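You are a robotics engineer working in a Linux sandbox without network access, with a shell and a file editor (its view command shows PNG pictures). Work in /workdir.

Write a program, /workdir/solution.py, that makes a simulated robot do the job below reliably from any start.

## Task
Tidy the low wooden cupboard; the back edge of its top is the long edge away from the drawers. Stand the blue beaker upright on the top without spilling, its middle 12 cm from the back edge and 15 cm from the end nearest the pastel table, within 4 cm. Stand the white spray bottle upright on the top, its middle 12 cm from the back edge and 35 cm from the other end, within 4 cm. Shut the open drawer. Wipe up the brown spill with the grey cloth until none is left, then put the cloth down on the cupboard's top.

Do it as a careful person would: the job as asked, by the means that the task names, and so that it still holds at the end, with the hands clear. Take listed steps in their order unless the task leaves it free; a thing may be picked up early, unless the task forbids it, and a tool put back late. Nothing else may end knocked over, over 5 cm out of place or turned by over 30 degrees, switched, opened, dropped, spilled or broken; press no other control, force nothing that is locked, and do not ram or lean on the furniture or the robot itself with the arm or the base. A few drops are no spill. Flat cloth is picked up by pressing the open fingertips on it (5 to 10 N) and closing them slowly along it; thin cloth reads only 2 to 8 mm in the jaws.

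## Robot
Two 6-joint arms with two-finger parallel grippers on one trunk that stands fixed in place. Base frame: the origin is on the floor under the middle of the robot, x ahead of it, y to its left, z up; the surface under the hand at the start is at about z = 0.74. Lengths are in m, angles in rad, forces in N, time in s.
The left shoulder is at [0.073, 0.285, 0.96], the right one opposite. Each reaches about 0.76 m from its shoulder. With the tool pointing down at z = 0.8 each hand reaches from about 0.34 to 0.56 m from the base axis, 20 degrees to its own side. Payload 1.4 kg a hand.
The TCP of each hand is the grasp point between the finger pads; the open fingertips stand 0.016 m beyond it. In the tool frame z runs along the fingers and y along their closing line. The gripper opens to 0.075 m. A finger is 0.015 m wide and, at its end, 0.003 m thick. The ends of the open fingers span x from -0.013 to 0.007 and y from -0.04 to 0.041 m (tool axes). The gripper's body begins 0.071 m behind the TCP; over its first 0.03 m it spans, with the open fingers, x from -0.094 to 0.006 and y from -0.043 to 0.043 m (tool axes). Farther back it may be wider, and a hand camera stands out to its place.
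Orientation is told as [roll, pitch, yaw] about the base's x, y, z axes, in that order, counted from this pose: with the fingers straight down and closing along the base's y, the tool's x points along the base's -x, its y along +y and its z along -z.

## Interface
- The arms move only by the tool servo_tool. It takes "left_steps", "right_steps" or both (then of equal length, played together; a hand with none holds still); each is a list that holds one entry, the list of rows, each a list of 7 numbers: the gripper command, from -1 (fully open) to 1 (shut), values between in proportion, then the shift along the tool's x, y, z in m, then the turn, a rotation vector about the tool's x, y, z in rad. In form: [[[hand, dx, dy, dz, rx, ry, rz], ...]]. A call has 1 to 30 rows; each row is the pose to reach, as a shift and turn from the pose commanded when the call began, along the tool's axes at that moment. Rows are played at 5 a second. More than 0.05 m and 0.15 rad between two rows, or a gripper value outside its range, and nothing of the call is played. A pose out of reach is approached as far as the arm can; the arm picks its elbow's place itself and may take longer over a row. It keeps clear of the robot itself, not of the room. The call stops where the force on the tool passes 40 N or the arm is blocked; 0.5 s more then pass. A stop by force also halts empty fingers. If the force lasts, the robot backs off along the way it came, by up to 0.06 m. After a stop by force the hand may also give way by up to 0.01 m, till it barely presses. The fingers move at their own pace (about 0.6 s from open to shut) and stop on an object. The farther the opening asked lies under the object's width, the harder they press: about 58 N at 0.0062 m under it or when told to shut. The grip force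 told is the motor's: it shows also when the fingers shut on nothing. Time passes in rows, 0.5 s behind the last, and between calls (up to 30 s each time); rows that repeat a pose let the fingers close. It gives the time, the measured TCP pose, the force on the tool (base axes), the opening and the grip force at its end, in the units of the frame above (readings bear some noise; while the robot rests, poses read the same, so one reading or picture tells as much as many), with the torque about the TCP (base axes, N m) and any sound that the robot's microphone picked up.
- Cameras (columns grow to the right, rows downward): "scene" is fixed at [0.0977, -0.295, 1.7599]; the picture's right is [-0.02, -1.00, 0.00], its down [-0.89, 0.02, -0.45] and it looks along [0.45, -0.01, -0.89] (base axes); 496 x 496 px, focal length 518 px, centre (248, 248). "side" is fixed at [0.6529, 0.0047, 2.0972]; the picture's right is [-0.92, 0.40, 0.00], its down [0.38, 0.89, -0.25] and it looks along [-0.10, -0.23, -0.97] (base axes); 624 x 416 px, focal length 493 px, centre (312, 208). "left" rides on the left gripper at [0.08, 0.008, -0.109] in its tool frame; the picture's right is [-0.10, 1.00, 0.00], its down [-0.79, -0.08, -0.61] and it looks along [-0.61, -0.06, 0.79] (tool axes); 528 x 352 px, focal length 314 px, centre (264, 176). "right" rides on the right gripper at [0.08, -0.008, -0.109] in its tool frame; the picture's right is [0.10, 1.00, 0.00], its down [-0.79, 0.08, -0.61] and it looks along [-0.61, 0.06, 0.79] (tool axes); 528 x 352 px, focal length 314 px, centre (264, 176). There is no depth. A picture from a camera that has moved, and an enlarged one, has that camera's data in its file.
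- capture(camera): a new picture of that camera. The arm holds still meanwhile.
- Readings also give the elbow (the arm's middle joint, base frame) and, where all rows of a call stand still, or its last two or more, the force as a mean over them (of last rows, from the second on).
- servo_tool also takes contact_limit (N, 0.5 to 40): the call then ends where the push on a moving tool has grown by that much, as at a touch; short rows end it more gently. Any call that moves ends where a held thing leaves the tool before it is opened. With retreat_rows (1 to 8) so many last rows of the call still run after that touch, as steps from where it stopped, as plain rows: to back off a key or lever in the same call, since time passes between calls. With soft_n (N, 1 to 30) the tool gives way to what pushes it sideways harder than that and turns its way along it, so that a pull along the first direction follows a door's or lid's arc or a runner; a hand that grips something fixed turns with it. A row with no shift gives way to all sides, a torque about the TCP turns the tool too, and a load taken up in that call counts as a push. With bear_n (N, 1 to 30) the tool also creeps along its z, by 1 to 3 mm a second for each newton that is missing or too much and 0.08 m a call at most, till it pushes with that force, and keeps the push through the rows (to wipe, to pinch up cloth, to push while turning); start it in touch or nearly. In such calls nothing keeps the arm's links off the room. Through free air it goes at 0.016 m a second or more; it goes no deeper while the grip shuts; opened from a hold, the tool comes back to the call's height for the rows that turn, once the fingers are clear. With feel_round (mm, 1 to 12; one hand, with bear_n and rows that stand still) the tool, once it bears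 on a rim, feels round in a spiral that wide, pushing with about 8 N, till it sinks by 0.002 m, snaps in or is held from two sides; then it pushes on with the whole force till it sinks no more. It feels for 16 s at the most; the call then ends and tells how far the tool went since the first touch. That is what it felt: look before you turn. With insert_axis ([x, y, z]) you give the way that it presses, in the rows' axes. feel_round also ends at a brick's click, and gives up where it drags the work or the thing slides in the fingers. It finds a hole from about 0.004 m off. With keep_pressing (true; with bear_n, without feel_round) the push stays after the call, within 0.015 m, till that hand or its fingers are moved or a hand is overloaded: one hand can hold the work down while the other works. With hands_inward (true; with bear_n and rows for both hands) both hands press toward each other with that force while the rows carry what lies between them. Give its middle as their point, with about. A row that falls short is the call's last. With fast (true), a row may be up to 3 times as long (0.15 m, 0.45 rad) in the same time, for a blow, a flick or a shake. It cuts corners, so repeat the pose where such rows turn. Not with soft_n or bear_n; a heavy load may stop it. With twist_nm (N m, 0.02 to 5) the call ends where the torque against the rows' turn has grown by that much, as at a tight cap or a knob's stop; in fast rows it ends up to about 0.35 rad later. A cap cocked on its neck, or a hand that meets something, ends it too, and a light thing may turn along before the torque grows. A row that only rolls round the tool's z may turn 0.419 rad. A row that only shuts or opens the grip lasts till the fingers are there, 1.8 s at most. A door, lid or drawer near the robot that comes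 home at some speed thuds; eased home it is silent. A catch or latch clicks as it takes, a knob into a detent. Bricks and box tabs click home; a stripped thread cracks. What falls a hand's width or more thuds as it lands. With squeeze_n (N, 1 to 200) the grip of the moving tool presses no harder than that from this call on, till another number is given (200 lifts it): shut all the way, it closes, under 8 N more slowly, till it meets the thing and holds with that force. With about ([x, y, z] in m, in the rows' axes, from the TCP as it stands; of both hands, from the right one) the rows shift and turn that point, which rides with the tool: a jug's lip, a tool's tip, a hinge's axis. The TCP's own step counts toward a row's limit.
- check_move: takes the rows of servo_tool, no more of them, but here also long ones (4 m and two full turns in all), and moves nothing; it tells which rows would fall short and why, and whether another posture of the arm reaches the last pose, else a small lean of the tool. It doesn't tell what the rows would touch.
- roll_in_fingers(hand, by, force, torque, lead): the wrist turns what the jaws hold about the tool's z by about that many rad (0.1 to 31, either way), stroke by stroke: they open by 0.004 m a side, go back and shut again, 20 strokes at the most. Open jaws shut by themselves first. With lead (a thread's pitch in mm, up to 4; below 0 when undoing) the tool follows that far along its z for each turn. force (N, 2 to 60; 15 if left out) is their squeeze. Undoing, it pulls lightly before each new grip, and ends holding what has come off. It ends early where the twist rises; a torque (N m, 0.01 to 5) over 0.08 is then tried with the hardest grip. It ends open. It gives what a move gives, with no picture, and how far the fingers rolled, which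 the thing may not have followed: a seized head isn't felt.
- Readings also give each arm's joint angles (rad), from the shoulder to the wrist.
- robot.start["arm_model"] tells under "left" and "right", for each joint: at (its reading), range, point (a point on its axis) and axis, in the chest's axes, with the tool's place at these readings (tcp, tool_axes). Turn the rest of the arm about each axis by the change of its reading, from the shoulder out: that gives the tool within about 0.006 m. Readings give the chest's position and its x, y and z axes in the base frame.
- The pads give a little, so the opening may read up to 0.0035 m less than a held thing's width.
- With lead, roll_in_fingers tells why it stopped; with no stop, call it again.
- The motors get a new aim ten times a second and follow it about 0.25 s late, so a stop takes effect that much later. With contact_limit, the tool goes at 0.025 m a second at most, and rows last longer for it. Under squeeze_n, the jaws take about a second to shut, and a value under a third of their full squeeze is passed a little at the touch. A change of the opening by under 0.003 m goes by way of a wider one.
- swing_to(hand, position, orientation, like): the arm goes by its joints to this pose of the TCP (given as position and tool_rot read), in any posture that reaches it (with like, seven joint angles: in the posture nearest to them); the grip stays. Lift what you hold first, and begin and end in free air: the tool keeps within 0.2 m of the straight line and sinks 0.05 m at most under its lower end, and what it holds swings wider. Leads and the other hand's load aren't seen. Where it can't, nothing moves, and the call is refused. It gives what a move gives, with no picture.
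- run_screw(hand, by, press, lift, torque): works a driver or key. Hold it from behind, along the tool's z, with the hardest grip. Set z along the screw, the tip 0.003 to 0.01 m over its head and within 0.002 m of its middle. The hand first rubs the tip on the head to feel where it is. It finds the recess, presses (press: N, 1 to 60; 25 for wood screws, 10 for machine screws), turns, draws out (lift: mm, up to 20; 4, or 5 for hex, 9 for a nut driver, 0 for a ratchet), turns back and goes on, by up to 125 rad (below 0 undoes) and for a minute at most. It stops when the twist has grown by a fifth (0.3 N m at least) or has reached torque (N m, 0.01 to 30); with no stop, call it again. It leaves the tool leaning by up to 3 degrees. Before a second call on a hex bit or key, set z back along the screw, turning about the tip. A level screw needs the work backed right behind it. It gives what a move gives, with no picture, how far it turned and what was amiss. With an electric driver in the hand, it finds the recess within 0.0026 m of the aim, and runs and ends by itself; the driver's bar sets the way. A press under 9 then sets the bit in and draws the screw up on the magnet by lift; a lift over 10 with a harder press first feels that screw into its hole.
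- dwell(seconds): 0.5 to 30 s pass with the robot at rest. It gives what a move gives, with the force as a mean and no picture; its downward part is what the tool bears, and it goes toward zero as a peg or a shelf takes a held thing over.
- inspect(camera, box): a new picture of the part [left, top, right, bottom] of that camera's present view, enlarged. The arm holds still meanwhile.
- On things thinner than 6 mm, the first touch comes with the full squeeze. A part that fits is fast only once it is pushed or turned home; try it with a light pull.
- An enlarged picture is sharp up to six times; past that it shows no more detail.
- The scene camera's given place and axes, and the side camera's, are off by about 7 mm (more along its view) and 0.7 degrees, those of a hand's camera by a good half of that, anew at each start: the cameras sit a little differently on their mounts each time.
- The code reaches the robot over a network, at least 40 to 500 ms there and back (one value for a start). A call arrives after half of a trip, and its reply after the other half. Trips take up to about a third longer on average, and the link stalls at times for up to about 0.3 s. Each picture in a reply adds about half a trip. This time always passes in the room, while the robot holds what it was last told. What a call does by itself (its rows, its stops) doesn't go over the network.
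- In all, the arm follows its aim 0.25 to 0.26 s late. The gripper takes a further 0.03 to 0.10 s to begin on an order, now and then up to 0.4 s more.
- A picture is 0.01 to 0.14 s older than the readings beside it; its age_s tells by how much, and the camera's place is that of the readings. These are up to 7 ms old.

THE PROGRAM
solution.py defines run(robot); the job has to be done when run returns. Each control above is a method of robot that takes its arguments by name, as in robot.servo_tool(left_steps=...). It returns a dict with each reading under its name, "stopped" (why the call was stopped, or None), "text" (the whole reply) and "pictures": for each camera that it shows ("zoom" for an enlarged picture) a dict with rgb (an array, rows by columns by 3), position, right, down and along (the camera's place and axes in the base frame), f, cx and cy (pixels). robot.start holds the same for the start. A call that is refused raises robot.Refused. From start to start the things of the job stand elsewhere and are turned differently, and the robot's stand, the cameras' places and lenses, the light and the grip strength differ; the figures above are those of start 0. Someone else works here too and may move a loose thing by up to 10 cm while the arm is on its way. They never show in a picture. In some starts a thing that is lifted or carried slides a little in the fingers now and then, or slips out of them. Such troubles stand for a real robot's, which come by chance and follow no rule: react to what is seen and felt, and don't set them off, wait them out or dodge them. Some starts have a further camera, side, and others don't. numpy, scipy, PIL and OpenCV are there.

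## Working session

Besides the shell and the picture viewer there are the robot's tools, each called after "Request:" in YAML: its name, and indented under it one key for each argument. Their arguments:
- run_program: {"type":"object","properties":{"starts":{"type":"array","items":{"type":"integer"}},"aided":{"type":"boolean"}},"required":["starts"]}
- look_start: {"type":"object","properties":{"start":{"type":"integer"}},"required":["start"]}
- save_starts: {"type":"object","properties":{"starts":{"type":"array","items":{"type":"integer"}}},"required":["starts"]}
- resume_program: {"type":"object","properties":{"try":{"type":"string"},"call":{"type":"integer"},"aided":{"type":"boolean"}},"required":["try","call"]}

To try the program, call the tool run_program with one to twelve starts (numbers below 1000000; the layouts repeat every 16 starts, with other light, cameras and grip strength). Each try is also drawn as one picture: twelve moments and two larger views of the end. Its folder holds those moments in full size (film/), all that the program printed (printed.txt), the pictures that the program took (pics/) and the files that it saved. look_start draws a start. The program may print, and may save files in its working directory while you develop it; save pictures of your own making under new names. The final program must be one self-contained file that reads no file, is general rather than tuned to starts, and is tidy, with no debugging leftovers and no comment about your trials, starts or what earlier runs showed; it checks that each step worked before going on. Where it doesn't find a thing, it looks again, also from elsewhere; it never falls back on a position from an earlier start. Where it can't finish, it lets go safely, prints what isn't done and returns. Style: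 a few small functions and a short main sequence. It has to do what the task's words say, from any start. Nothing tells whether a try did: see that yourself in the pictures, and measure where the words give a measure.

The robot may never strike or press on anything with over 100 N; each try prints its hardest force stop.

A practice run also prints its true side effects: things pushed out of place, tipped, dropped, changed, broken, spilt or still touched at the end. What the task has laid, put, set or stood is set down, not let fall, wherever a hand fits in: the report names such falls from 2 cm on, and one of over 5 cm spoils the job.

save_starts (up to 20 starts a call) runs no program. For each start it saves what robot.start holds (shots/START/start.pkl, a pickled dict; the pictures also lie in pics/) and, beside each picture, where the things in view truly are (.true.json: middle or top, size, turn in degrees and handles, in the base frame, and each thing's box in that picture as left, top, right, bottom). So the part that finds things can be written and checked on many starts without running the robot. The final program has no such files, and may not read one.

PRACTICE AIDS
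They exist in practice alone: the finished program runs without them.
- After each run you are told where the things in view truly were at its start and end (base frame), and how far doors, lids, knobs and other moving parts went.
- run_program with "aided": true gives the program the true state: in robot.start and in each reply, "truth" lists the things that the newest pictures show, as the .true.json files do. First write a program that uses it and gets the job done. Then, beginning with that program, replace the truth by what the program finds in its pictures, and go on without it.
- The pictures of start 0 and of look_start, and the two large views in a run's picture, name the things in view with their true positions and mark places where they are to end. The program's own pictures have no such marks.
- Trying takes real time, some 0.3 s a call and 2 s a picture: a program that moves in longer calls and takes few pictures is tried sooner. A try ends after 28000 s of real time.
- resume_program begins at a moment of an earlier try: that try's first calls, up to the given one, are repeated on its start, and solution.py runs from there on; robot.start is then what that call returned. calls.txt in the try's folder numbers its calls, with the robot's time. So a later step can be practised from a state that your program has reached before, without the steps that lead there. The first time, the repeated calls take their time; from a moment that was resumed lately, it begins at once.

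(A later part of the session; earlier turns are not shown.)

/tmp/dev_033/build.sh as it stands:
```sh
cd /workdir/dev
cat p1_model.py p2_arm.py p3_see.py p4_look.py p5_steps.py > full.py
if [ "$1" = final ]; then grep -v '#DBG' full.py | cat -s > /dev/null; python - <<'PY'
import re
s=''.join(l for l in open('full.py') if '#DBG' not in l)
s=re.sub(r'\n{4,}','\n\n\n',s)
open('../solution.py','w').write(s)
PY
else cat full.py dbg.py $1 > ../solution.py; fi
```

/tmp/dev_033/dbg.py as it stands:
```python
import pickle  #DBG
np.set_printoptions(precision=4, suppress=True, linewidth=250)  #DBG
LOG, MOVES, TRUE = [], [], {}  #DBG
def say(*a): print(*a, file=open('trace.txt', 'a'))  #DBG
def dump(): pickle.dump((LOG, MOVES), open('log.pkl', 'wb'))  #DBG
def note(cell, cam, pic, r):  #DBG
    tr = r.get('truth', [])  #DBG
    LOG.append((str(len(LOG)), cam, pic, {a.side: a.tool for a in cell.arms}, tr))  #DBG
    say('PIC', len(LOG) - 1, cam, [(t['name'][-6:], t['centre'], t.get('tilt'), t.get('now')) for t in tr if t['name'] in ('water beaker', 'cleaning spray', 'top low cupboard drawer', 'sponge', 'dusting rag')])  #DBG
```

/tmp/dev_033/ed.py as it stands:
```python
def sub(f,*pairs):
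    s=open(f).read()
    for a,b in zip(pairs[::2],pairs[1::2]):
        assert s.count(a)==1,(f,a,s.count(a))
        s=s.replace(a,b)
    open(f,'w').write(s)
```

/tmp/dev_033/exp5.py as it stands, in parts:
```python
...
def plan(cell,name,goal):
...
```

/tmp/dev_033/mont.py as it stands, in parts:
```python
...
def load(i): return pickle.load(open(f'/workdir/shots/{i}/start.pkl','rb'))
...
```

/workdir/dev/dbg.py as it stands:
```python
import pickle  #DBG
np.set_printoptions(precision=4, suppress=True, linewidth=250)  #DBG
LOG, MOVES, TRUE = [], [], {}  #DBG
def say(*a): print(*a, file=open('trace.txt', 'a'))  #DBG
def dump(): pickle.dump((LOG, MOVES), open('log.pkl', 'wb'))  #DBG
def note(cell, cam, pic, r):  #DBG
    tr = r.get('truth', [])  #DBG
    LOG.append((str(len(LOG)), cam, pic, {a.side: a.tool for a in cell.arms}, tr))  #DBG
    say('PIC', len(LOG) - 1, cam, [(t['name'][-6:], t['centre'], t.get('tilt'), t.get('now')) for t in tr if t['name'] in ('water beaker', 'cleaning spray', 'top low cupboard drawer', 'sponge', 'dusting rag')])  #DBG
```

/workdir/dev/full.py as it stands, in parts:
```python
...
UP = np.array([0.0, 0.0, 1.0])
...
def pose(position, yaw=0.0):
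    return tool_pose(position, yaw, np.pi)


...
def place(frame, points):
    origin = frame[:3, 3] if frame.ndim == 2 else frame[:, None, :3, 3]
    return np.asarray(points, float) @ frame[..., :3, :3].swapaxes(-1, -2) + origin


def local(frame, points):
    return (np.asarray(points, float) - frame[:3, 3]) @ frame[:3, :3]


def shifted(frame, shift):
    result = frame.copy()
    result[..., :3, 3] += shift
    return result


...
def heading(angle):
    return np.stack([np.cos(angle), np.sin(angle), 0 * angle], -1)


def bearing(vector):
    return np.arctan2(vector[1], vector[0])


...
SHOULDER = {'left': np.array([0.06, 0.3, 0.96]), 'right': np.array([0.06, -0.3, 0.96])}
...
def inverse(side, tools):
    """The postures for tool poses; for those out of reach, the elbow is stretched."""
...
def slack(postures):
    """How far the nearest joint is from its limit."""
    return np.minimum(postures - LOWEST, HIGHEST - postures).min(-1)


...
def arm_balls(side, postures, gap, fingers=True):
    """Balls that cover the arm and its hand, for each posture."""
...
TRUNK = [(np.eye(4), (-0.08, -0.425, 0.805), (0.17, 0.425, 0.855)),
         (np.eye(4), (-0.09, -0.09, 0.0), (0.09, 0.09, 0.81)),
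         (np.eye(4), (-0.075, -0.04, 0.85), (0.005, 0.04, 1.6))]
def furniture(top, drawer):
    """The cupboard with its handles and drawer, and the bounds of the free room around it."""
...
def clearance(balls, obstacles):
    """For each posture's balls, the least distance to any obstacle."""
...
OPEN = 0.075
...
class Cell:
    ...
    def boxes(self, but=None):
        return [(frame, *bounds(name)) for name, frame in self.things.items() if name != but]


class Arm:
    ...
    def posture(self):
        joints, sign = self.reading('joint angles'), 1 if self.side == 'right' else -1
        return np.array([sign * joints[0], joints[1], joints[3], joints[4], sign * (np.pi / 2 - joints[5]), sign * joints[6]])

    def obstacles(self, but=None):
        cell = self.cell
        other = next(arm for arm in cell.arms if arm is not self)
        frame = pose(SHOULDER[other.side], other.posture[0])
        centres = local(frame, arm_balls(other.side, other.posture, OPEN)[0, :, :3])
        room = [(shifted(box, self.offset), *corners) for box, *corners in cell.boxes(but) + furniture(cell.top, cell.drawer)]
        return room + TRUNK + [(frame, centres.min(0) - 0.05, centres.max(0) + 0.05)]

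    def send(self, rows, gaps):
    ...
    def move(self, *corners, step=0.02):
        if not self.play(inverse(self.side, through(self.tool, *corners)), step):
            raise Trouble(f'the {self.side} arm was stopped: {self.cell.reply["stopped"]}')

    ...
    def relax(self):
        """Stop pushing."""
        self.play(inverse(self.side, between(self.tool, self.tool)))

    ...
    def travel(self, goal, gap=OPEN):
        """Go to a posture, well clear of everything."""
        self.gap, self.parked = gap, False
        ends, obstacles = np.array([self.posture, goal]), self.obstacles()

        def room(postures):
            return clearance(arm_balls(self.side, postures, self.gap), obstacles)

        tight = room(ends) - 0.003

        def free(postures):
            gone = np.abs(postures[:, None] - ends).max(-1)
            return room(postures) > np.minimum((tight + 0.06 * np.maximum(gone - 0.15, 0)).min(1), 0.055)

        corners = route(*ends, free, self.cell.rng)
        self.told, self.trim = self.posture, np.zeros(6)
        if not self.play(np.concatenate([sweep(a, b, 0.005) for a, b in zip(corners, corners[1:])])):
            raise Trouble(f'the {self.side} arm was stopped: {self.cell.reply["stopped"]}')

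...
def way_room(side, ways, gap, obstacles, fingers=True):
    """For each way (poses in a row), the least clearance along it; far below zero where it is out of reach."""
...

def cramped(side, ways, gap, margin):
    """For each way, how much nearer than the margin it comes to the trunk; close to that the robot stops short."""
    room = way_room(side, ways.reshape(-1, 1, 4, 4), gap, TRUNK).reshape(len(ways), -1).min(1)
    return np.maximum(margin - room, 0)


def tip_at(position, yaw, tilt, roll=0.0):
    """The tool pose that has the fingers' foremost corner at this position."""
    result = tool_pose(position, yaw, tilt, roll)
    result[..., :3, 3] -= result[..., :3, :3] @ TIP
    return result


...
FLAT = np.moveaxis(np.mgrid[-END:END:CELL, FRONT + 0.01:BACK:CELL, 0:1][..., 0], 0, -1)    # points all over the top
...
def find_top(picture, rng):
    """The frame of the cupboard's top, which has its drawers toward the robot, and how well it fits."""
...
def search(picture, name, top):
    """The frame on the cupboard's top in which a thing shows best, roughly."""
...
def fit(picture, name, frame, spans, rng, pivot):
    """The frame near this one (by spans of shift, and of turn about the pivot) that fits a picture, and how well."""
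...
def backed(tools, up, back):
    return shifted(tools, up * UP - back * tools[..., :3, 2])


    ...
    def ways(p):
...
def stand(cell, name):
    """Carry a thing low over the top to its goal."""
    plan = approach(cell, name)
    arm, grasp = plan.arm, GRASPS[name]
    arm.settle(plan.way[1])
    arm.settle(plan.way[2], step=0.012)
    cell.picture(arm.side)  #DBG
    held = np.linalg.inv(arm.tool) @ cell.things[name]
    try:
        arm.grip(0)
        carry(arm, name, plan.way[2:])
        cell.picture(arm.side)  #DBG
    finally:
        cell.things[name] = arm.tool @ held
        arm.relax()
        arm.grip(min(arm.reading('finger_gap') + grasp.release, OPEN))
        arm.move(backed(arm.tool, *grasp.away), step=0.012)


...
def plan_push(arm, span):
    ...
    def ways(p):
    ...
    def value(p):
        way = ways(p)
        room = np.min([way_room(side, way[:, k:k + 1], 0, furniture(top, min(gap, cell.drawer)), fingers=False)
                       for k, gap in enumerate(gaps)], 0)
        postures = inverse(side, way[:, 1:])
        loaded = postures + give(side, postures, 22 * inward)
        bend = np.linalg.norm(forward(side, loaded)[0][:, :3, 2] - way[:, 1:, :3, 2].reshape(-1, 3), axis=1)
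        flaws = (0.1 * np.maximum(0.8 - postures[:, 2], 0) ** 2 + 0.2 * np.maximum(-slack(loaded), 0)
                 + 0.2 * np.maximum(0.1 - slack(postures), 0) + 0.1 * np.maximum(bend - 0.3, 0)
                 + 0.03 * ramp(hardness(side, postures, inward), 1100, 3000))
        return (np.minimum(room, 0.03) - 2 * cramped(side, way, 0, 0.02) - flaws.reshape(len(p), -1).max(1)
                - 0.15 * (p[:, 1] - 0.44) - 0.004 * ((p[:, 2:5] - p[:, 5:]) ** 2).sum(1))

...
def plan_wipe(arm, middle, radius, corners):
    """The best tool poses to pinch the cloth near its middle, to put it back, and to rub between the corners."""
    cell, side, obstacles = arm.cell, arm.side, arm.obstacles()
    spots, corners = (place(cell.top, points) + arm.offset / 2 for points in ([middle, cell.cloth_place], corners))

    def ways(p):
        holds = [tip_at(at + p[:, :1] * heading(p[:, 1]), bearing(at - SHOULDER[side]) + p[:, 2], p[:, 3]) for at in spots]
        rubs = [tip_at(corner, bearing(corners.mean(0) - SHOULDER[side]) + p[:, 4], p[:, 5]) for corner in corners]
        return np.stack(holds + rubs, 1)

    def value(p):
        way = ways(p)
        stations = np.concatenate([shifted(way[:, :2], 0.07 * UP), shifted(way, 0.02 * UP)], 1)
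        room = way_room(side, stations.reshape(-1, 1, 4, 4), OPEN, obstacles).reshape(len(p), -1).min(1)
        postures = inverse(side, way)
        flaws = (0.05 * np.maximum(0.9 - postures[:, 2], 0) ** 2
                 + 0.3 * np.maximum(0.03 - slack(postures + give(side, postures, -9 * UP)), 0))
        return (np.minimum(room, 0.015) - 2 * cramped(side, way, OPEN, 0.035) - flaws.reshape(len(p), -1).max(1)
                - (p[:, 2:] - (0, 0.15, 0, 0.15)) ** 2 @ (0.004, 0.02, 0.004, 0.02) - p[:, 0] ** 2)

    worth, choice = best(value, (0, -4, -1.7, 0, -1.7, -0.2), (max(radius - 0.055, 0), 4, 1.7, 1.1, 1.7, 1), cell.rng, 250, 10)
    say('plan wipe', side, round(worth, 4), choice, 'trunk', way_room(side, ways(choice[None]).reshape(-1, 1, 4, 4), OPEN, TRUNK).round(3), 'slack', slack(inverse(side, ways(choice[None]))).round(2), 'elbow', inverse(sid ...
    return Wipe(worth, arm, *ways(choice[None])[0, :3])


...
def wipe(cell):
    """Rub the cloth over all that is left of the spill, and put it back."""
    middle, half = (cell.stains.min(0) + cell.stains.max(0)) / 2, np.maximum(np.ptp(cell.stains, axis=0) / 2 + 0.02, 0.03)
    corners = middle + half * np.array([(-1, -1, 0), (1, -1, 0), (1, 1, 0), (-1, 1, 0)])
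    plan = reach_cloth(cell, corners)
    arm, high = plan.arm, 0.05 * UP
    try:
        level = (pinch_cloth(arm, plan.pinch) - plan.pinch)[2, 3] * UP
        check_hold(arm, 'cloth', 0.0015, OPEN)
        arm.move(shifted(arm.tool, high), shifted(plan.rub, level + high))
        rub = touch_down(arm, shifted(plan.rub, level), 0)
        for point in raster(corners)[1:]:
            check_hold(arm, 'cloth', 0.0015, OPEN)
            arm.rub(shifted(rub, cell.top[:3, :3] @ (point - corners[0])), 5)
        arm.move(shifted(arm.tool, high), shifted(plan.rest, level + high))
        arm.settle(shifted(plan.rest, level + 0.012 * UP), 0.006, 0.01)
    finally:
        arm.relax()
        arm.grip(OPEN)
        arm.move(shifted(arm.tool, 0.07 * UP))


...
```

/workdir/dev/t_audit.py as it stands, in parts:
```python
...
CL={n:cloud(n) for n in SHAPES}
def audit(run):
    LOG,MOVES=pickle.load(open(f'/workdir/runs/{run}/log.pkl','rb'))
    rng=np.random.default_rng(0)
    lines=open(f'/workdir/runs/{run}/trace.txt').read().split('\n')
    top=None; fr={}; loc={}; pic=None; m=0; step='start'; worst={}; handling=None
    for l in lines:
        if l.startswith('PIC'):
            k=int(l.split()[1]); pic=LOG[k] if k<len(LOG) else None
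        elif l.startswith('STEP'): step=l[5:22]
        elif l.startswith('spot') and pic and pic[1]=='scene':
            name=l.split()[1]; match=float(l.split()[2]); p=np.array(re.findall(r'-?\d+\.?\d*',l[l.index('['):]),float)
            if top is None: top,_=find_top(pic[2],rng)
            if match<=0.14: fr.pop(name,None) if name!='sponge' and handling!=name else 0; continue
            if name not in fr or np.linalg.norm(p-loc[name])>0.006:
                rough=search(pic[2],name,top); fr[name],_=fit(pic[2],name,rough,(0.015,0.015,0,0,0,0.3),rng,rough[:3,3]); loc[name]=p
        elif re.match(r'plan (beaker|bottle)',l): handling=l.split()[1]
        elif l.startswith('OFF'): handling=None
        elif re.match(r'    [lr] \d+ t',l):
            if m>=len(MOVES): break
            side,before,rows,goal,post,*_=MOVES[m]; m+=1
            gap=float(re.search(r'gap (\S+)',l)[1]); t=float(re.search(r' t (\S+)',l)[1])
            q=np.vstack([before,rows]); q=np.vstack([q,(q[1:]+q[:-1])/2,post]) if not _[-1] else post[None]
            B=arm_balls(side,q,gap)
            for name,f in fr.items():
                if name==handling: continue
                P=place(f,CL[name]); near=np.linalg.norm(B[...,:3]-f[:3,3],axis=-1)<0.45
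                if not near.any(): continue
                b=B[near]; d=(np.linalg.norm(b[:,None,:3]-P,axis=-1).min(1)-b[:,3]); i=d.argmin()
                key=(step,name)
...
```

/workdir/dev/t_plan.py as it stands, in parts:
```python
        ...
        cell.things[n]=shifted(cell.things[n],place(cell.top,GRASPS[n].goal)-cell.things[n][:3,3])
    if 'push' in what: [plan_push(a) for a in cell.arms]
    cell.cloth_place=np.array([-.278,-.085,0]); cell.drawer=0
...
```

```bash
cd /workdir/dev; export OMP_NUM_THREADS=1; cp full.py full_043.py; sed -i 's/open(.full.py.)/open("full_043.py")/; s/Pool(4)/Pool(2)/' t_audit.py; nohup python t_audit.py $(cd ../runs; for d in 041_* 038_* 033_* 032_* 034_* 035_*; do [ -f $d/log.pkl ] && echo $d; done) > audit.txt 2>&1 &
cd /workdir; grep -n "TROUBLE\|STEP\|stains\|^cloth\|bare" runs/043_start164/trace.txt | cut -c1-200; cat runs/043_start164/printed.txt
```

```text
12:STEP stand the beaker at its place
49:STEP stand the bottle at its place
90:STEP shut the drawer
135:STEP wipe up the spill and put the cloth down
142:cloth 0.112500004 [-0.276 -0.081  0.   ]
148:bare 0.0
203:stains 9 [ 0.054  -0.1185  0.    ]
209:cloth 0.0705 [-0.2475 -0.0945  0.    ]
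215:bare 0.0
257:stains 0 
259:cloth 0.05124884 [-0.3225 -0.1065  0.    ]
260:STEP stand the beaker at its place
264:STEP stand the bottle at its place
Done: stand the beaker at its place
Done: stand the bottle at its place
Done: shut the drawer
Done: wipe up the spill and put the cloth down
```

```bash
cd /workdir/dev; export OMP_NUM_THREADS=1; cat mk_z.py t_z2.py; python mk_z.py 043; python t_z2.py 043
```

```text
import sys,pickle,glob,os,numpy as np
exec(open('full.py').read()); exec(open('dbg.py').read())
from util import loadpic
say=lambda *a:None
rng=np.random.default_rng(0)
D=pickle.load(open('zooms.pkl','rb')) if os.path.exists('zooms.pkl') else {}
for f in sorted(sum([glob.glob(f'/workdir/runs/{r}_start*') for r in sys.argv[1:]],[])):
    k=f.split('/')[-1]
    if k in D: continue
    zs=sorted(glob.glob(f+'/pics/*zoom.png'))
    if not zs: continue
    sc=[p for p in sorted(glob.glob(f+'/pics/*scene.png'))]
    p=loadpic(sc[1]); top,_=find_top(p,rng)
    v=flat_view(p,top,[])
    c,l,s,_=cv2.connectedComponentsWithStats(np.uint8(puddle(v)))
    cand=[i for i in range(1,c) if abs(FLAT[l==i][:,0].mean())<0.06 and abs(FLAT[l==i][:,1].mean()+0.13)<0.04]
    sp=l==max(cand,key=lambda i:s[i,4])
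    D[k]=(top,sp,zs); print(k,len(zs),sp.sum(),flush=True)
pickle.dump(D,open('zooms.pkl','wb'))
import sys,pickle,numpy as np
exec(open('full.py').read()); exec(open('dbg.py').read())
from util import loadpic,tile
D=pickle.load(open('zooms.pkl','rb'))
ims=[]
for k in D:
    if k[:3] not in sys.argv[1:]: continue
    top,sp,zs=D[k]
    for z in zs:
        p=loadpic(z); v=flat_view(p,top,[])
        st=stains(v)&grown(sp,0.03)
        i,j=np.int32(np.argwhere(sp).mean(0))
        # fine rectified, contrast raised
        P=FLAT[i,j]+np.moveaxis(np.mgrid[-0.14:0.14:0.0007,0.11:-0.10:-0.0007,0:1][...,0],0,-1).swapaxes(0,1)
        im=cv2.remap(p['rgb'][:,:,::-1].copy(),np.float32(project(p,place(top,P))),None,cv2.INTER_CUBIC)
        L=np.log(np.float32(im)+8); L=L-blur(L,25)
        im=np.uint8(np.clip(128+400*L,0,255))
        for m,c in ((sp,(0,255,0)),(st,(0,0,255))):
            M=cv2.remap(np.uint8(m),np.float32((P[...,1]-FLAT[0,0,1])/CELL),np.float32((P[...,0]+END)/CELL),cv2.INTER_NEAREST)
            cs,_=cv2.findContours(cv2.dilate(M,np.ones((9,9))),cv2.RETR_LIST,cv2.CHAIN_APPROX_NONE)
            for cc in cs:
                for q in cc[::4,0]: im[q[1],q[0]]=c
        cv2.putText(im,f'{k} {st.sum()}',(2,14),0,0.5,(0,255,255),1); ims.append(im)
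cv2.imwrite('v.png',tile(ims,5))
043_start160 1 2158
043_start161 1 2128
043_start162 1 2179
043_start163 1 1906
043_start164 2 1912
043_start165 1 2249
043_start166 1 2178
043_start168 1 2075
043_start169 1 1989
043_start170 1 2129
043_start173 1 2184
043_start175 1 2224
```

View /workdir/dev/v.png

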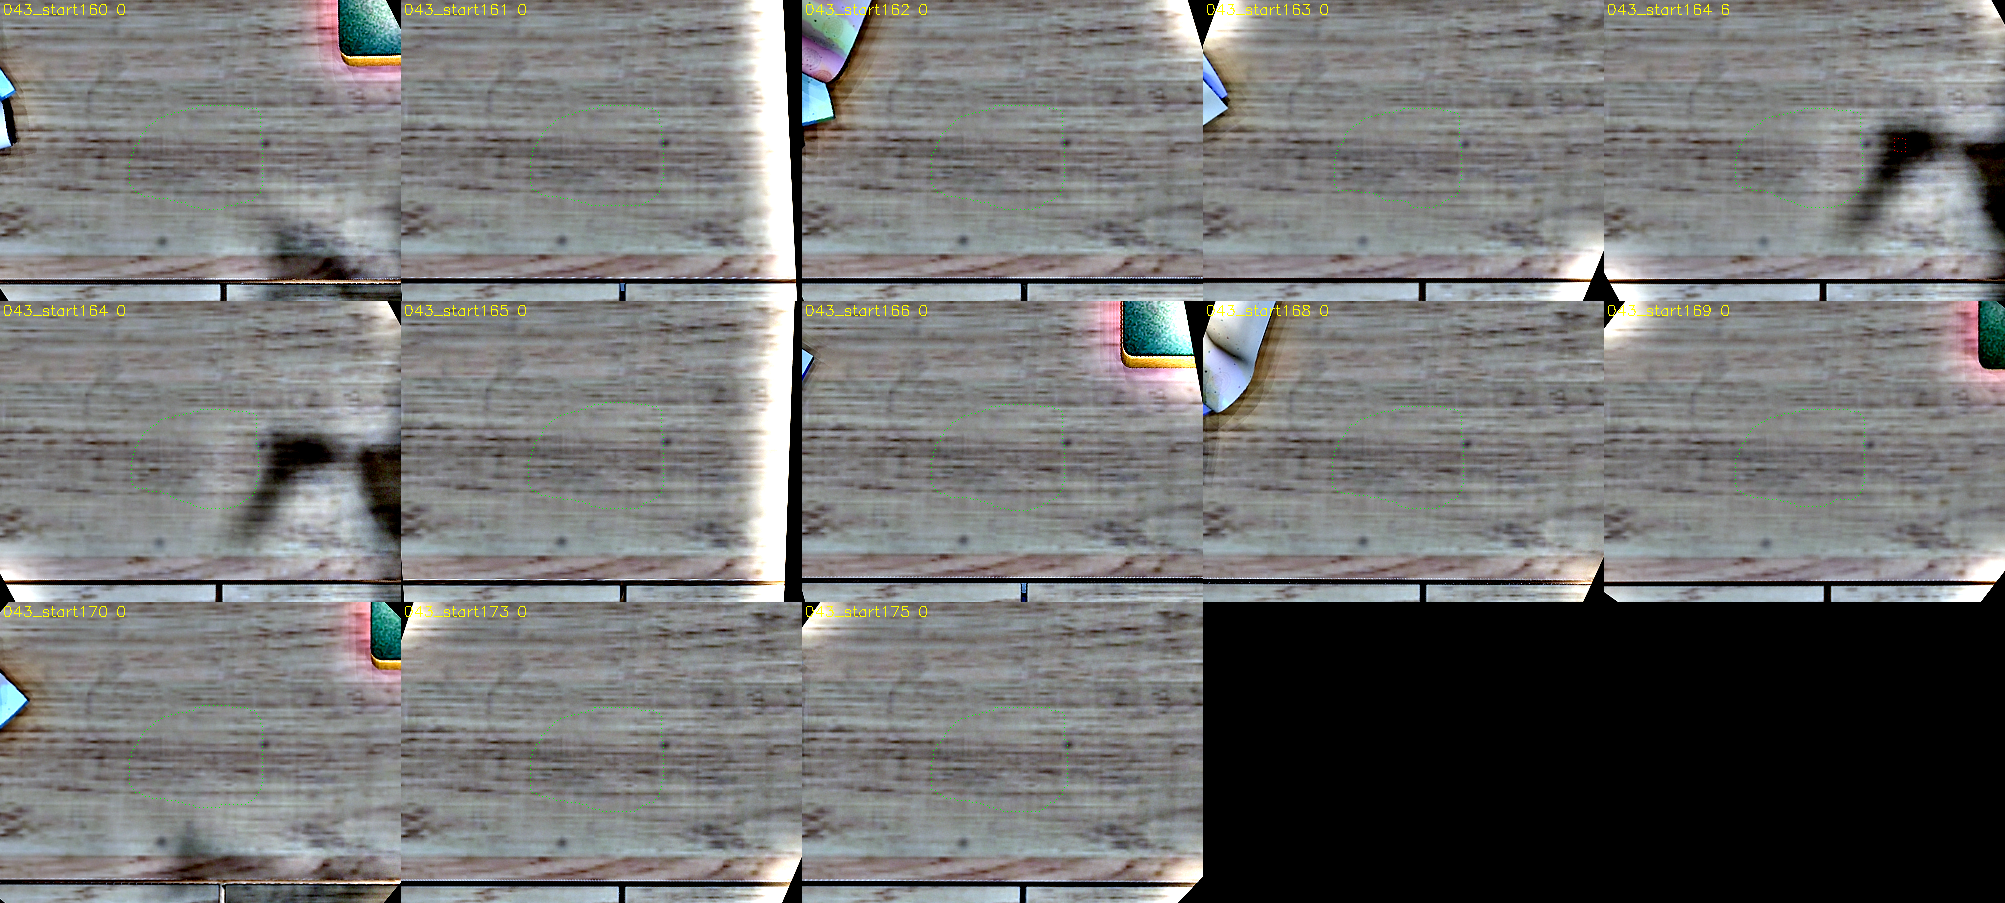

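```bash
cd /workdir/dev; export OMP_NUM_THREADS=1; sleep 420; cat audit.txt
```

```text
041_start135 stand the beaker/sponge (0.029, 80.2, 13); wipe up the spil/bottle (0.033, 315.8, 24)
041_start138 
041_start143 stand the bottle/sponge (0.023, 198.3, 13)
041_start144 stand the bottle/sponge (0.021, 182.3, 13); wipe up the spil/sponge (0.035, 318.9, 36)
041_start148 
041_start149 
041_start153 stand the beaker/sponge (0.031, 83.3, 13); wipe up the spil/sponge (0.033, 352.0, 37)
041_start150 stand the bottle/sponge (0.017, 176.5, 13); wipe up the spil/bottle (0.018, 524.7, 10); wipe up the spil/sponge (-0.005, 524.7, 27)
041_start155 wipe up the spil/bottle (0.03, 304.8, 22)
041_start158 
033_start112 wipe up the spil/sponge (0.016, 338.7, 34)
033_start39 stand the beaker/sponge (0.034, 85.8, 13); wipe up the spil/bottle (0.023, 332.6, 10)
033_start41 stand the beaker/sponge (0.033, 105.4, 13); wipe up the spil/bottle (0.037, 355.8, 10); wipe up the spil/sponge (0.002, 333.6, 35)
033_start47 
033_start50 
033_start52 
033_start56 
033_start60 
033_start70 stand the bottle/sponge (0.022, 188.5, 13); wipe up the spil/sponge (0.001, 328.6, 34)
033_start67 
033_start81 
033_start93 
032_start17 wipe up the spil/bottle (0.033, 299.4, 10)
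032_start19 wipe up the spil/bottle (0.038, 302.4, 22)
032_start21 
032_start23 wipe up the spil/bottle (-0.0, 406.8, 10)
032_start24 
032_start26 wipe up the spil/bottle (0.023, 330.7, 10); wipe up the spil/sponge (0.017, 308.7, 36)
032_start28 stand the bottle/beaker (0.029, 177.2, 33)
032_start29 
032_start30 
032_start31 
032_start36 shut the drawer/bottle (0.028, 183.6, 0)
034_start0 
032_start6 stand the bottle/sponge (0.027, 170.7, 13); wipe up the spil/sponge (0.006, 312.2, 36)
034_start1 
034_start15 
034_start2 
034_start4 
034_start8 
035_start0 
035_start1 
035_start2 
035_start10 wipe up the spil/bottle (0.021, 522.1, 10); wipe up the spil/sponge (0.001, 502.5, 34)
035_start47 
035_start52 
```

```bash
cd /workdir/dev; export OMP_NUM_THREADS=1; cat > t_audit2.py <<'E'
"""how near the hand passes the thing it has just released / is about to take"""
import sys,pickle,re,os
src=open('t_audit.py').read(); exec(src[:src.index('def audit')])
def audit(run):
    LOG,MOVES=pickle.load(open(f'/workdir/runs/{run}/log.pkl','rb'))
    rng=np.random.default_rng(0)
    lines=open(f'/workdir/runs/{run}/trace.txt').read().split('\n')
    top=None; pic=None; m=0; off={'left':np.zeros(3),'right':np.zeros(3)}; since=[]; name=None; out=[]; state=None
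    for l in lines:
        if l.startswith('PIC'):
            k=int(l.split()[1]); pic=LOG[k] if k<len(LOG) else None
        elif l.startswith('sight') and pic:
            if float(l.split()[2])>0.14: off[pic[1]]+=np.array(re.findall(r'-?\d+\.?\d*',l[l.index('['):l.index(']')]),float); name=l.split()[1]; since=[]; state='held'
        elif re.match(r'    [lr] \d+ t',l):
            if m>=len(MOVES): break
            since.append((MOVES[m],float(re.search(r'gap (\S+)',l)[1]),float(re.search(r' t (\S+)',l)[1]))); m+=1
        elif l.startswith('spot') and state=='held' and pic and pic[1]=='scene' and l.split()[1]==name and len(since)>4:
            gaps=[g for _,g,_ in since]
            closed=[i for i,g in enumerate(gaps) if g<0.066]
            if not closed: continue
            state=None
            if float(l.split()[2])<=0.14: out.append(f'{name} unseen'); continue
            if top is None: top,_=find_top(pic[2],rng)
            rough=search(pic[2],name,top); f,_=fit(pic[2],name,rough,(0.015,0.015,0,0,0,0.3),rng,rough[:3,3])
            i=next(i for i in range(closed[0]+1,len(gaps)) if gaps[i]>gaps[i-1]+0.01)
            side=since[i][0][0]; P=place(shifted(f,off[side]),CL[name])
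            def dist(q,gap):
                B=arm_balls(side,q,gap); d=(np.linalg.norm(B[:,:,None,:3]-P,axis=-1).min(2)-B[...,3]); return d.min(1).round(3),d.argmin(1)
            d0=dist(since[i+1][0][4][None],gaps[i+1])[0][0]
            (side,before,rows,*_),g,t=since[i+2]
            q=np.vstack([before,rows]); q=np.array([q[:-1],(q[1:]+q[:-1])/2]).swapaxes(0,1).reshape(-1,6)
            d,b=dist(q,OPEN)
            out.append(f'{name} away {d0:.3f} slack {slack(since[i+1][0][4]):.2f} min {d.min():.3f} row {d.argmin()/2} ball {b[d.argmin()]}')
    print(run,' | '.join(out),flush=True)
from multiprocessing import Pool
with Pool(2) as p: p.map(audit,sys.argv[1:],1)
E
time python t_audit2.py $(cd ../runs; for d in 043_* 041_* 033_* 032_* 035_start10; do [ -f $d/log.pkl ] && echo $d; done)
```

```text
043_start161 beaker away 0.058 slack 0.20 min 0.058 row 0.0 ball 33 | bottle away 0.019 slack 0.04 min 0.016 row 1.0 ball 25
043_start160 beaker away 0.045 slack 0.64 min 0.045 row 0.0 ball 25 | bottle away 0.007 slack 0.08 min 0.007 row 0.0 ball 25
043_start162 beaker away 0.043 slack 0.64 min 0.043 row 0.0 ball 25 | bottle away 0.019 slack 0.19 min 0.016 row 0.5 ball 25
043_start163 beaker away 0.060 slack 0.60 min 0.060 row 0.0 ball 33 | beaker away 0.045 slack 0.68 min 0.045 row 0.0 ball 33 | bottle away 0.017 slack 0.18 min 0.021 row 0.0 ball 25
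043_start164 beaker away 0.046 slack 0.80 min 0.046 row 0.0 ball 25 | bottle away 0.020 slack 0.07 min 0.025 row 0.0 ball 25
043_start165 beaker away 0.050 slack 0.82 min 0.050 row 0.0 ball 33 | bottle away 0.025 slack 0.14 min 0.026 row 0.5 ball 25
043_start166 beaker away 0.041 slack 0.76 min 0.041 row 0.0 ball 25 | bottle away 0.022 slack 0.09 min 0.004 row 1.5 ball 25
043_start168 beaker away 0.044 slack 0.70 min 0.044 row 0.0 ball 25 | bottle away 0.023 slack 0.16 min 0.015 row 1.0 ball 33
043_start170 beaker away 0.046 slack 1.01 min 0.046 row 0.0 ball 33 | bottle unseen
043_start169 beaker away 0.058 slack 0.14 min 0.058 row 0.0 ball 33 | bottle away 0.018 slack 0.11 min 0.016 row 1.0 ball 25
043_start173 beaker away 0.053 slack 0.82 min 0.053 row 0.0 ball 33 | bottle away 0.021 slack -0.01 min 0.022 row 0.0 ball 33
043_start175 beaker away 0.050 slack 0.79 min 0.050 row 0.0 ball 25 | bottle away 0.024 slack 0.12 min 0.022 row 1.5 ball 33
041_start135 beaker away 0.043 slack 0.22 min 0.043 row 0.0 ball 33 | bottle away 0.029 slack -0.02 min 0.029 row 1.0 ball 25
041_start138 beaker away 0.050 slack 1.02 min 0.050 row 0.0 ball 25 | bottle away 0.036 slack 0.03 min 0.038 row 0.5 ball 33
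041_start143 beaker away 0.051 slack 0.82 min 0.051 row 0.0 ball 25 | bottle away 0.031 slack 0.05 min 0.014 row 2.0 ball 25
041_start144 beaker away 0.043 slack 0.63 min 0.043 row 0.0 ball 33 | bottle away 0.011 slack 0.04 min 0.013 row 0.0 ball 25
041_start148 beaker away 0.054 slack 0.79 min 0.041 row 1.5 ball 33 | bottle away 0.025 slack -0.04 min 0.027 row 0.0 ball 25
041_start149 beaker away 0.046 slack 0.81 min 0.047 row 0.0 ball 33 | bottle away 0.026 slack 0.06 min 0.028 row 0.0 ball 33
041_start150 beaker away 0.050 slack 0.76 min 0.051 row 0.0 ball 25 | bottle away 0.022 slack 0.09 min 0.003 row 2.0 ball 25
041_start153 beaker away 0.061 slack 0.13 min 0.061 row 0.0 ball 33 | bottle away 0.021 slack -0.02 min 0.024 row 0.0 ball 25
041_start155 beaker away 0.052 slack 0.47 min 0.052 row 0.0 ball 25 | bottle away 0.008 slack 0.07 min 0.002 row 1.5 ball 33
041_start158 beaker away 0.058 slack 0.80 min 0.058 row 0.0 ball 33 | bottle away 0.028 slack 0.11 min 0.029 row 0.0 ball 25
033_start112 beaker away 0.050 slack 0.61 min 0.050 row 0.0 ball 25 | bottle away 0.010 slack 0.09 min 0.005 row 3.0 ball 33
033_start39 beaker away 0.040 slack 0.25 min 0.040 row 0.0 ball 25 | bottle away 0.022 slack -0.04 min 0.025 row 0.0 ball 33
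033_start41 beaker away 0.061 slack 0.02 min 0.061 row 0.0 ball 33 | bottle away 0.011 slack 0.11 min 0.013 row 0.0 ball 33
033_start47 beaker unseen | bottle away 0.026 slack 0.09 min 0.024 row 5.5 ball 25
033_start50 beaker away 0.045 slack 0.63 min 0.045 row 0.0 ball 25 | bottle away 0.019 slack 0.19 min 0.021 row 0.0 ball 25
033_start52 beaker away 0.054 slack 0.79 min 0.054 row 0.0 ball 33 | bottle away 0.025 slack 0.07 min 0.029 row 0.0 ball 33
033_start56 beaker away 0.049 slack 0.62 min 0.049 row 0.0 ball 25 | bottle away 0.016 slack 0.18 min 0.019 row 0.0 ball 33
033_start60 beaker away 0.041 slack 0.68 min 0.041 row 0.0 ball 33 | bottle away 0.013 slack 0.06 min 0.008 row 1.0 ball 25
033_start70 beaker away 0.047 slack 0.81 min 0.047 row 0.0 ball 25 | bottle away 0.021 slack 0.05 min 0.006 row 2.0 ball 25
033_start67 beaker away 0.036 slack 0.70 min 0.036 row 0.0 ball 33 | bottle away 0.034 slack -0.01 min 0.035 row 1.5 ball 25 | bottle away 0.022 slack 0.17 min 0.023 row 0.0 ball 33
033_start81 beaker away 0.062 slack 0.09 min 0.062 row 0.0 ball 33 | bottle away 0.022 slack 0.10 min 0.022 row 0.5 ball 33
033_start93 beaker away 0.049 slack 0.77 min 0.049 row 0.0 ball 33 | bottle away 0.026 slack 0.08 min 0.026 row 0.5 ball 25
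032_start17 beaker away 0.069 slack 0.08 min 0.069 row 0.0 ball 33 | bottle away 0.023 slack 0.15 min 0.021 row 3.5 ball 33
032_start19 beaker away 0.046 slack 0.70 min 0.047 row 0.0 ball 33 | bottle away 0.016 slack 0.14 min 0.014 row 0.5 ball 25
032_start21 beaker away 0.044 slack 0.81 min 0.044 row 0.0 ball 33 | bottle away 0.027 slack 0.18 min 0.028 row 0.5 ball 25
032_start23 beaker away 0.046 slack 0.26 min 0.046 row 0.0 ball 34 | bottle away 0.013 slack -0.04 min 0.018 row 0.0 ball 33
032_start24 beaker away 0.052 slack 0.64 min 0.052 row 0.0 ball 25 | bottle away 0.023 slack 0.15 min 0.016 row 1.0 ball 33
032_start26 beaker away 0.041 slack 1.02 min 0.041 row 0.0 ball 25 | bottle away 0.036 slack 0.12 min 0.027 row 1.5 ball 25
032_start28 beaker away 0.048 slack 0.73 min 0.048 row 0.0 ball 25 | bottle away 0.018 slack 0.06 min 0.002 row 1.0 ball 25
032_start29 beaker away 0.060 slack 0.80 min 0.060 row 0.0 ball 33 | bottle away 0.022 slack 0.09 min 0.025 row 0.0 ball 25
032_start30 beaker away 0.053 slack 0.81 min 0.053 row 0.0 ball 33 | bottle away 0.024 slack 0.13 min 0.026 row 0.5 ball 25
032_start31 beaker away 0.054 slack 0.76 min 0.053 row 0.0 ball 25 | bottle away 0.023 slack 0.11 min 0.005 row 2.5 ball 25
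032_start36 beaker away 0.055 slack 0.78 min 0.055 row 0.0 ball 33 | bottle away 0.091 slack 0.06 min 0.025 row 25.5 ball 0
032_start6 beaker away 0.044 slack 0.76 min 0.044 row 0.0 ball 25 | bottle away 0.019 slack 0.12 min 0.001 row 4.5 ball 25
035_start10 beaker away 0.054 slack 0.98 min 0.054 row 0.0 ball 25 | bottle away 0.094 slack -0.03 min 0.048 row 2.0 ball 33 | bottle away 0.049 slack 0.17 min 0.046 row 0.0 ball 33
real	3m41.442s
user	6m28.805s
sys	0m2.849s
```

```bash
cd /workdir/dev; export OMP_NUM_THREADS=1; cp p2_arm.py old5_p2.py; cp p5_steps.py old5_p5.py; python - <<'E'
from ed import sub
sub('p2_arm.py',
'''    def obstacles(self, but=None):
        cell = self.cell
        other = next(arm for arm in cell.arms if arm is not self)
        frame = pose(SHOULDER[other.side], other.posture[0])
        centres = local(frame, arm_balls(other.side, other.posture, OPEN)[0, :, :3])
        room = [(shifted(box, self.offset), *corners) for box, *corners in cell.boxes(but) + furniture(cell.top, cell.drawer)]
        return room + TRUNK + [(frame, centres.min(0) - 0.05, centres.max(0) + 0.05)]
''',
'''    def as_read(self, boxes):
        return [(shifted(frame, self.offset), low, high) for frame, low, high in boxes]

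    def obstacles(self, but=None):
        cell = self.cell
        other = next(arm for arm in cell.arms if arm is not self)
        frame = pose(SHOULDER[other.side], other.posture[0])
        centres = local(frame, arm_balls(other.side, other.posture, OPEN)[0, :, :3])
        room = self.as_read(cell.boxes(but) + furniture(cell.top, cell.drawer))
        return room + TRUNK + [(frame, centres.min(0) - 0.05, centres.max(0) + 0.05)]
''',
'''        """Go to a posture, well clear of everything."""
        self.gap, self.parked = gap, False
        ends, obstacles = np.array([self.posture, goal]), self.obstacles()

        def room(postures):
            return clearance(arm_balls(self.side, postures, self.gap), obstacles)

        tight = room(ends) - 0.003

        def free(postures):
            gone = np.abs(postures[:, None] - ends).max(-1)
            return room(postures) > np.minimum((tight + 0.06 * np.maximum(gone - 0.15, 0)).min(1), 0.055)
''',
'''        """Go to a posture, well clear of everything; where it is tight at an end, head straight away from loose things."""
        self.gap, self.parked = gap, False
        ends, groups = np.array([self.posture, goal]), (self.obstacles(), self.as_read(self.cell.boxes()))
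        end_balls = arm_balls(self.side, ends, gap)
        tight = np.array([[clearance(end_balls, group) - 0.003] for group in groups])

        def free(postures):
            balls = arm_balls(self.side, postures, gap)
            bent = np.abs(postures[:, None] - ends).max(-1)
            gone = np.linalg.norm(balls[:, None] - end_balls, axis=-1).max(-1)
            needed = (tight + [0.06 * np.maximum(bent - 0.15, 0), 0.4 * gone]).min(-1)
            return ([clearance(balls, group) for group in groups] > np.minimum(needed, 0.055)).all(0)
''',
'''def cramped(side, ways, gap, margin):
    """For each way, how much nearer than the margin it comes to the trunk; close to that the robot stops short."""
    room = way_room(side, ways.reshape(-1, 1, 4, 4), gap, TRUNK).reshape(len(ways), -1).min(1)
    return np.maximum(margin - room, 0)
''',
'''def cramped(side, ways, gap, obstacles, margin):
    """For each way, how much nearer than the margin its poses come to the obstacles."""
    room = way_room(side, ways.reshape(-1, 1, 4, 4), gap, obstacles).reshape(len(ways), -1).min(1)
    return np.maximum(margin - room, 0)
''')
sub('p5_steps.py',
'''2 * cramped(side, way, 0, 0.02)''','''2 * cramped(side, way, 0, TRUNK, 0.02)''',
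'''    cell, side, obstacles = arm.cell, arm.side, arm.obstacles()
    spots, corners''','''    cell, side = arm.cell, arm.side
    obstacles, standing = arm.obstacles(), arm.as_read(cell.boxes('sponge'))
    spots, corners''',
'''        holds = [tip_at(at + p[:, :1] * heading(p[:, 1]), bearing(at - SHOULDER[side]) + p[:, 2], p[:, 3]) for at in spots]
        rubs = [tip_at(corner, bearing(corners.mean(0) - SHOULDER[side]) + p[:, 4], p[:, 5]) for corner in corners]
        return np.stack(holds + rubs, 1)
''','''        holds = [(at + p[:, :1] * heading(p[:, 1]), bearing(at - SHOULDER[side]) + p[:, 2], p[:, 3]) for at in spots]
        rubs = [(corner, bearing(corners.mean(0) - SHOULDER[side]) + p[:, 4], p[:, 5]) for corner in corners]
        midways = [[(one + other) / 2 for one, other in zip(hold, rubs[0])] for hold in holds]
        return np.stack([tip_at(*stop) for stop in holds + rubs + midways], 1)
''',
'''        room = way_room(side, stations.reshape(-1, 1, 4, 4), OPEN, obstacles).reshape(len(p), -1).min(1)
        postures = inverse(side, way)
''','''        crowding = (cramped(side, stations, OPEN, obstacles, 0.015) + 2 * cramped(side, way, OPEN, TRUNK, 0.035)
                    + 0.7 * cramped(side, way, OPEN, standing, 0.07))
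        postures = inverse(side, way)
''',
'''        return (np.minimum(room, 0.015) - 2 * cramped(side, way, OPEN, 0.035) - flaws.reshape(len(p), -1).max(1)
''','''        return (-crowding - flaws.reshape(len(p), -1).max(1)
''',
''''trunk', way_room(side, ways(choice[None]).reshape(-1, 1, 4, 4), OPEN, TRUNK).round(3), 'slack',''',
''''trunk', way_room(side, ways(choice[None]).reshape(-1, 1, 4, 4), OPEN, TRUNK).min().round(3), 'standing', way_room(side, ways(choice[None]).reshape(-1, 1, 4, 4), OPEN, standing).round(3), 'slack',''',
'''        arm.move(shifted(arm.tool, high), shifted(plan.rest, level + high))
''','''        arm.relax()
        arm.move(shifted(arm.tool, high), *shifted(np.array([plan.rub, plan.rest]), level + high))
''',
'''        arm.move(backed(arm.tool, *grasp.away), step=0.012)
''','''        away = backed(arm.tool, *grasp.away)
        arm.move(shifted(away, (plan.way[-1] - away)[2, 3] * UP), step=0.012)     # the hand may have slid upward
''')
E
bash build.sh; sed -i 's/plan_push(a) for a in cell.arms/plan_push(a,s) for a in cell.arms for s in ((-0.36,0),(0,0.36))/; s/for mid,rad in (((-.278,-.085,0),0.11),.*):/for mid,rad in (((-.278,-.085,0),0.11),):/' t_plan.py; grep -n "spill\|stains" ../runs/043_start169/trace.txt | head -3; python - <<'E'
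import pickle,numpy as np
exec(open('full.py').read())
D=pickle.load(open('zooms.pkl','rb'))
for k in list(D)[-12:]:
    P=FLAT[D[k][1]]; print(k,P.min(0)[:2].round(3),P.max(0)[:2].round(3))
E
python t_plan.py wipe 0 1 2 3 4 5 6 7 8 9 10 11 12 13 14 15 | cut -c1-330
```

```text
140:STEP wipe up the spill and put the cloth down
215:stains 0 
043_start160 [-0.062 -0.163] [ 0.026 -0.097]
043_start161 [-0.062 -0.16 ] [ 0.026 -0.097]
043_start162 [-0.062 -0.163] [ 0.026 -0.097]
043_start163 [-0.064 -0.156] [ 0.018 -0.093]
043_start164 [-0.058 -0.159] [ 0.024 -0.096]
043_start165 [-0.055 -0.169] [ 0.033 -0.102]
043_start166 [-0.062 -0.159] [ 0.026 -0.091]
043_start168 [-0.063 -0.162] [ 0.023 -0.097]
043_start169 [-0.063 -0.16 ] [ 0.021 -0.099]
043_start170 [-0.063 -0.159] [ 0.024 -0.094]
043_start173 [-0.062 -0.163] [ 0.026 -0.097]
043_start175 [-0.063 -0.166] [ 0.026 -0.1  ]
0
   plan wipe right -0.0063 [ 0.03   3.422 -0.027  0.47   0.854  0.01 ] trunk 0.105 standing [0.135 0.135 0.179 0.186 0.071 0.07  0.145 0.145] slack [0.43 0.43 0.74 0.8  0.86 0.55 0.78 0.78] elbow [0.87 0.87 1.55 2.15 1.82 1.17 1.22 1.22]
   t 7.3
1
   plan wipe left -0.0043 [ 0.011  1.461 -0.407  0.097 -0.882  0.025] trunk 0.035 standing [0.117 0.117 0.177 0.219 0.131 0.07  0.071 0.071] slack [1.   1.   0.67 0.89 0.67 0.88 0.73 0.73] elbow [1.95 1.95 2.28 1.83 1.38 1.84 2.22 2.22]
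   t 8.2
2
   plan wipe right -0.0145 [ 0.054  3.465 -0.014  0.732 -0.805  0.47 ] trunk 0.106 standing [0.139 0.139 0.173 0.205 0.109 0.07  0.141 0.141] slack [0.39 0.39 0.94 0.82 1.07 0.75 0.79 0.79] elbow [0.83 0.83 1.46 2.13 1.88 1.19 1.23 1.23]
   t 6.6
3
   plan wipe right -0.0135 [ 0.055  3.573 -0.006  0.722 -0.599  0.48 ] trunk 0.094 standing [0.126 0.126 0.174 0.221 0.122 0.07  0.136 0.136] slack [0.38 0.38 1.08 0.76 1.01 0.84 0.84 0.84] elbow [0.82 0.82 1.55 2.19 1.94 1.28 1.28 1.28]
   t 6.5
4
   plan wipe right -0.0064 [ 0.011 -3.533  0.018  0.246  0.956 -0.2  ] trunk 0.035 standing [0.135 0.135 0.202 0.231 0.135 0.092 0.147 0.147] slack [0.44 0.44 0.68 0.61 0.64 0.71 0.64 0.64] elbow [0.88 0.88 1.72 2.34 2.31 1.69 1.32 1.32]
   t 8.6
5
   plan wipe right -0.0064 [ 0.005 -4.     0.021  0.269  0.952 -0.2  ] trunk 0.035 standing [0.158 0.158 0.207 0.223 0.117 0.097 0.174 0.174] slack [0.43 0.43 0.68 0.62 0.64 0.71 0.65 0.65] elbow [0.87 0.87 1.71 2.33 2.31 1.69 1.31 1.31]
   t 7.7
6
   plan wipe right -0.0064 [ 0.009 -3.416 -0.007  0.261  0.952 -0.2  ] trunk 0.035 standing [0.141 0.141 0.216 0.247 0.143 0.107 0.153 0.153] slack [0.47 0.47 0.68 0.62 0.64 0.71 0.65 0.65] elbow [0.91 0.91 1.71 2.33 2.31 1.69 1.32 1.32]
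   t 7.0
7
   plan wipe left -0.0044 [ 0.01   1.28  -0.42   0.143 -0.901  0.028] trunk 0.035 standing [0.104 0.104 0.174 0.228 0.129 0.07  0.071 0.071] slack [0.95 0.95 0.66 0.89 0.67 0.88 0.71 0.71] elbow [2.   2.   2.29 1.84 1.39 1.84 2.24 2.24]
   t 7.8
8
   plan wipe right -0.0077 [0.041 3.48  0.015 0.68  0.07  0.217] trunk 0.113 standing [0.149 0.149 0.179 0.183 0.078 0.071 0.164 0.164] slack [0.38 0.38 0.86 0.94 0.95 0.4  0.73 0.73] elbow [0.82 0.82 1.4  2.01 1.58 0.84 1.17 1.17]
   t 6.2
9
   plan wipe left -0.0028 [0.    2.797 0.363 0.111 0.647 0.325] trunk 0.036 standing [0.138 0.138 0.184 0.193 0.091 0.07  0.131 0.131] slack [0.93 0.93 0.42 0.83 1.07 0.84 0.57 0.57] elbow [2.02 2.02 2.53 2.12 1.75 2.11 2.38 2.38]
   t 7.7
10
   plan wipe right -0.0024 [ 0.02  -3.024 -0.024  0.434 -0.09   0.281] trunk 0.037 standing [0.141 0.141 0.175 0.213 0.107 0.07  0.132 0.132] slack [0.44 0.44 0.97 0.54 0.97 1.02 1.08 1.08] elbow [0.88 0.88 1.98 2.41 1.98 1.58 1.54 1.54]
   t 7.2
11
   plan wipe right -0.0023 [0.02  3.265 0.021 0.435 0.105 0.263] trunk 0.038 standing [0.143 0.143 0.18  0.196 0.092 0.07  0.144 0.144] slack [0.43 0.43 0.98 0.56 0.99 0.99 1.07 1.07] elbow [0.87 0.87 1.97 2.39 1.96 1.55 1.53 1.53]
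   t 7.4
12
   plan wipe right -0.0047 [ 0.022 -2.821  0.012  0.421 -0.558  0.414] trunk 0.047 standing [0.135 0.135 0.176 0.199 0.101 0.07  0.127 0.127] slack [0.41 0.41 0.87 0.42 0.81 1.16 1.15 1.15] elbow [0.85 0.85 2.08 2.53 2.14 1.73 1.62 1.62]
   t 7.6
13
   plan wipe right -0.0064 [ 0.006 -3.704  0.006  0.273  0.953 -0.2  ] trunk 0.035 standing [0.138 0.138 0.207 0.24  0.143 0.097 0.148 0.148] slack [0.46 0.46 0.68 0.62 0.64 0.71 0.65 0.65] elbow [0.9  0.9  1.72 2.33 2.31 1.69 1.32 1.32]
   t 7.6
14
   plan wipe right -0.0064 [ 0.006 -3.552 -0.01   0.272  0.952 -0.2  ] trunk 0.035 standing [0.135 0.135 0.2   0.224 0.13  0.09  0.148 0.148] slack [0.47 0.47 0.68 0.62 0.64 0.71 0.65 0.65] elbow [0.91 0.91 1.71 2.33 2.31 1.69 1.32 1.32]
   t 7.6
15
   plan wipe right -0.0064 [ 0.007 -3.697 -0.045  0.262  0.952 -0.2  ] trunk 0.035 standing [0.143 0.143 0.218 0.247 0.142 0.108 0.154 0.154] slack [0.44 0.44 0.68 0.62 0.64 0.71 0.64 0.64] elbow [0.88 0.88 1.71 2.33 2.31 1.69 1.31 1.31]
   t 7.2
```

```bash
cd /workdir/dev; export OMP_NUM_THREADS=1; cat t_route.py; cat x_test.py | head -60
```

```text
import sys,time,os
exec(open('full.py').read()); exec(open('dbg.py').read())
from truth import truth
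from util import load
src=open('vis.py').read(); exec(src[src.index('np.set_print'):])
say=lambda *a:None
class R: pass
Arm.play=lambda s,p,*a:True
for i in map(int,sys.argv[1:]):
    r=R(); r.start=dict(load(i)); T=truth(i)
    r.start['left_joint angles']=[-1.2,FOLDED[0],0,FOLDED[1],FOLDED[2],np.pi/2,0]
    r.start['right_joint angles']=[-0.8,FOLDED[0],0,FOLDED[1],FOLDED[2],np.pi/2,0]
    cell=Cell(r); cell.rng=np.random.default_rng(i); cell.top=topof(T); cell.things=true_frames(T); cell.drawer=0.1; arm=cell.arms[1]
    for seed in range(4):
        arm.offset=cell.rng.uniform(-.03,.03,3)*(seed>0)
        plan=plan_push(arm,(0,.36)); q=inverse('right',plan.way[0])[0]; res=[]
        for k in range(5):
            t=time.time()
            try: arm.travel(q,0); res.append(round(time.time()-t,1))
            except Trouble: res.append('FAIL %.0f'%(time.time()-t))
        print(i,q.round(2),arm.offset.round(3),clearance(arm_balls('right',q,0),arm.obstacles()).round(3),res,flush=True)

# fault injection: exercise the recovery paths
_spot_all, _rub, _views, STATE = spot_all, Arm.rub, views, {'fake': {'beaker': 1, 'bottle': 1}, 'rubs': 0}
_approach = approach
def approach(cell, name):
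    if STATE['fake'][name]:
        STATE['fake'][name] = 0
        a = np.random.default_rng(int(1e4 * cell.top[0, 3])).uniform(0, 6.28) + len(name) * (name == 'beaker')
        for k in range(12):
            d = 0.08 * heading(np.array(a + k * 0.5))
            p = local(cell.top, cell.things[name][:3, 3] + d)
            if abs(p[0]) < 0.39 and abs(p[1]) < 0.18: break
        say('FAKE', name, d, p)
        cell.things[name] = shifted(cell.things[name], d)
    return _approach(cell, name)
def rub(self, target, force):
    STATE['rubs'] += 1
    if STATE['rubs'] == (2 if abs(self.cell.top[1, 3] + 0.435) > 0.04 else 7):
        say('FAKE drop'); self.relax(); self.grip(OPEN); self.move(shifted(self.tool, 0.05 * UP)); self.grip(0); return
    _rub(self, target, force)
Arm.rub = rub
```

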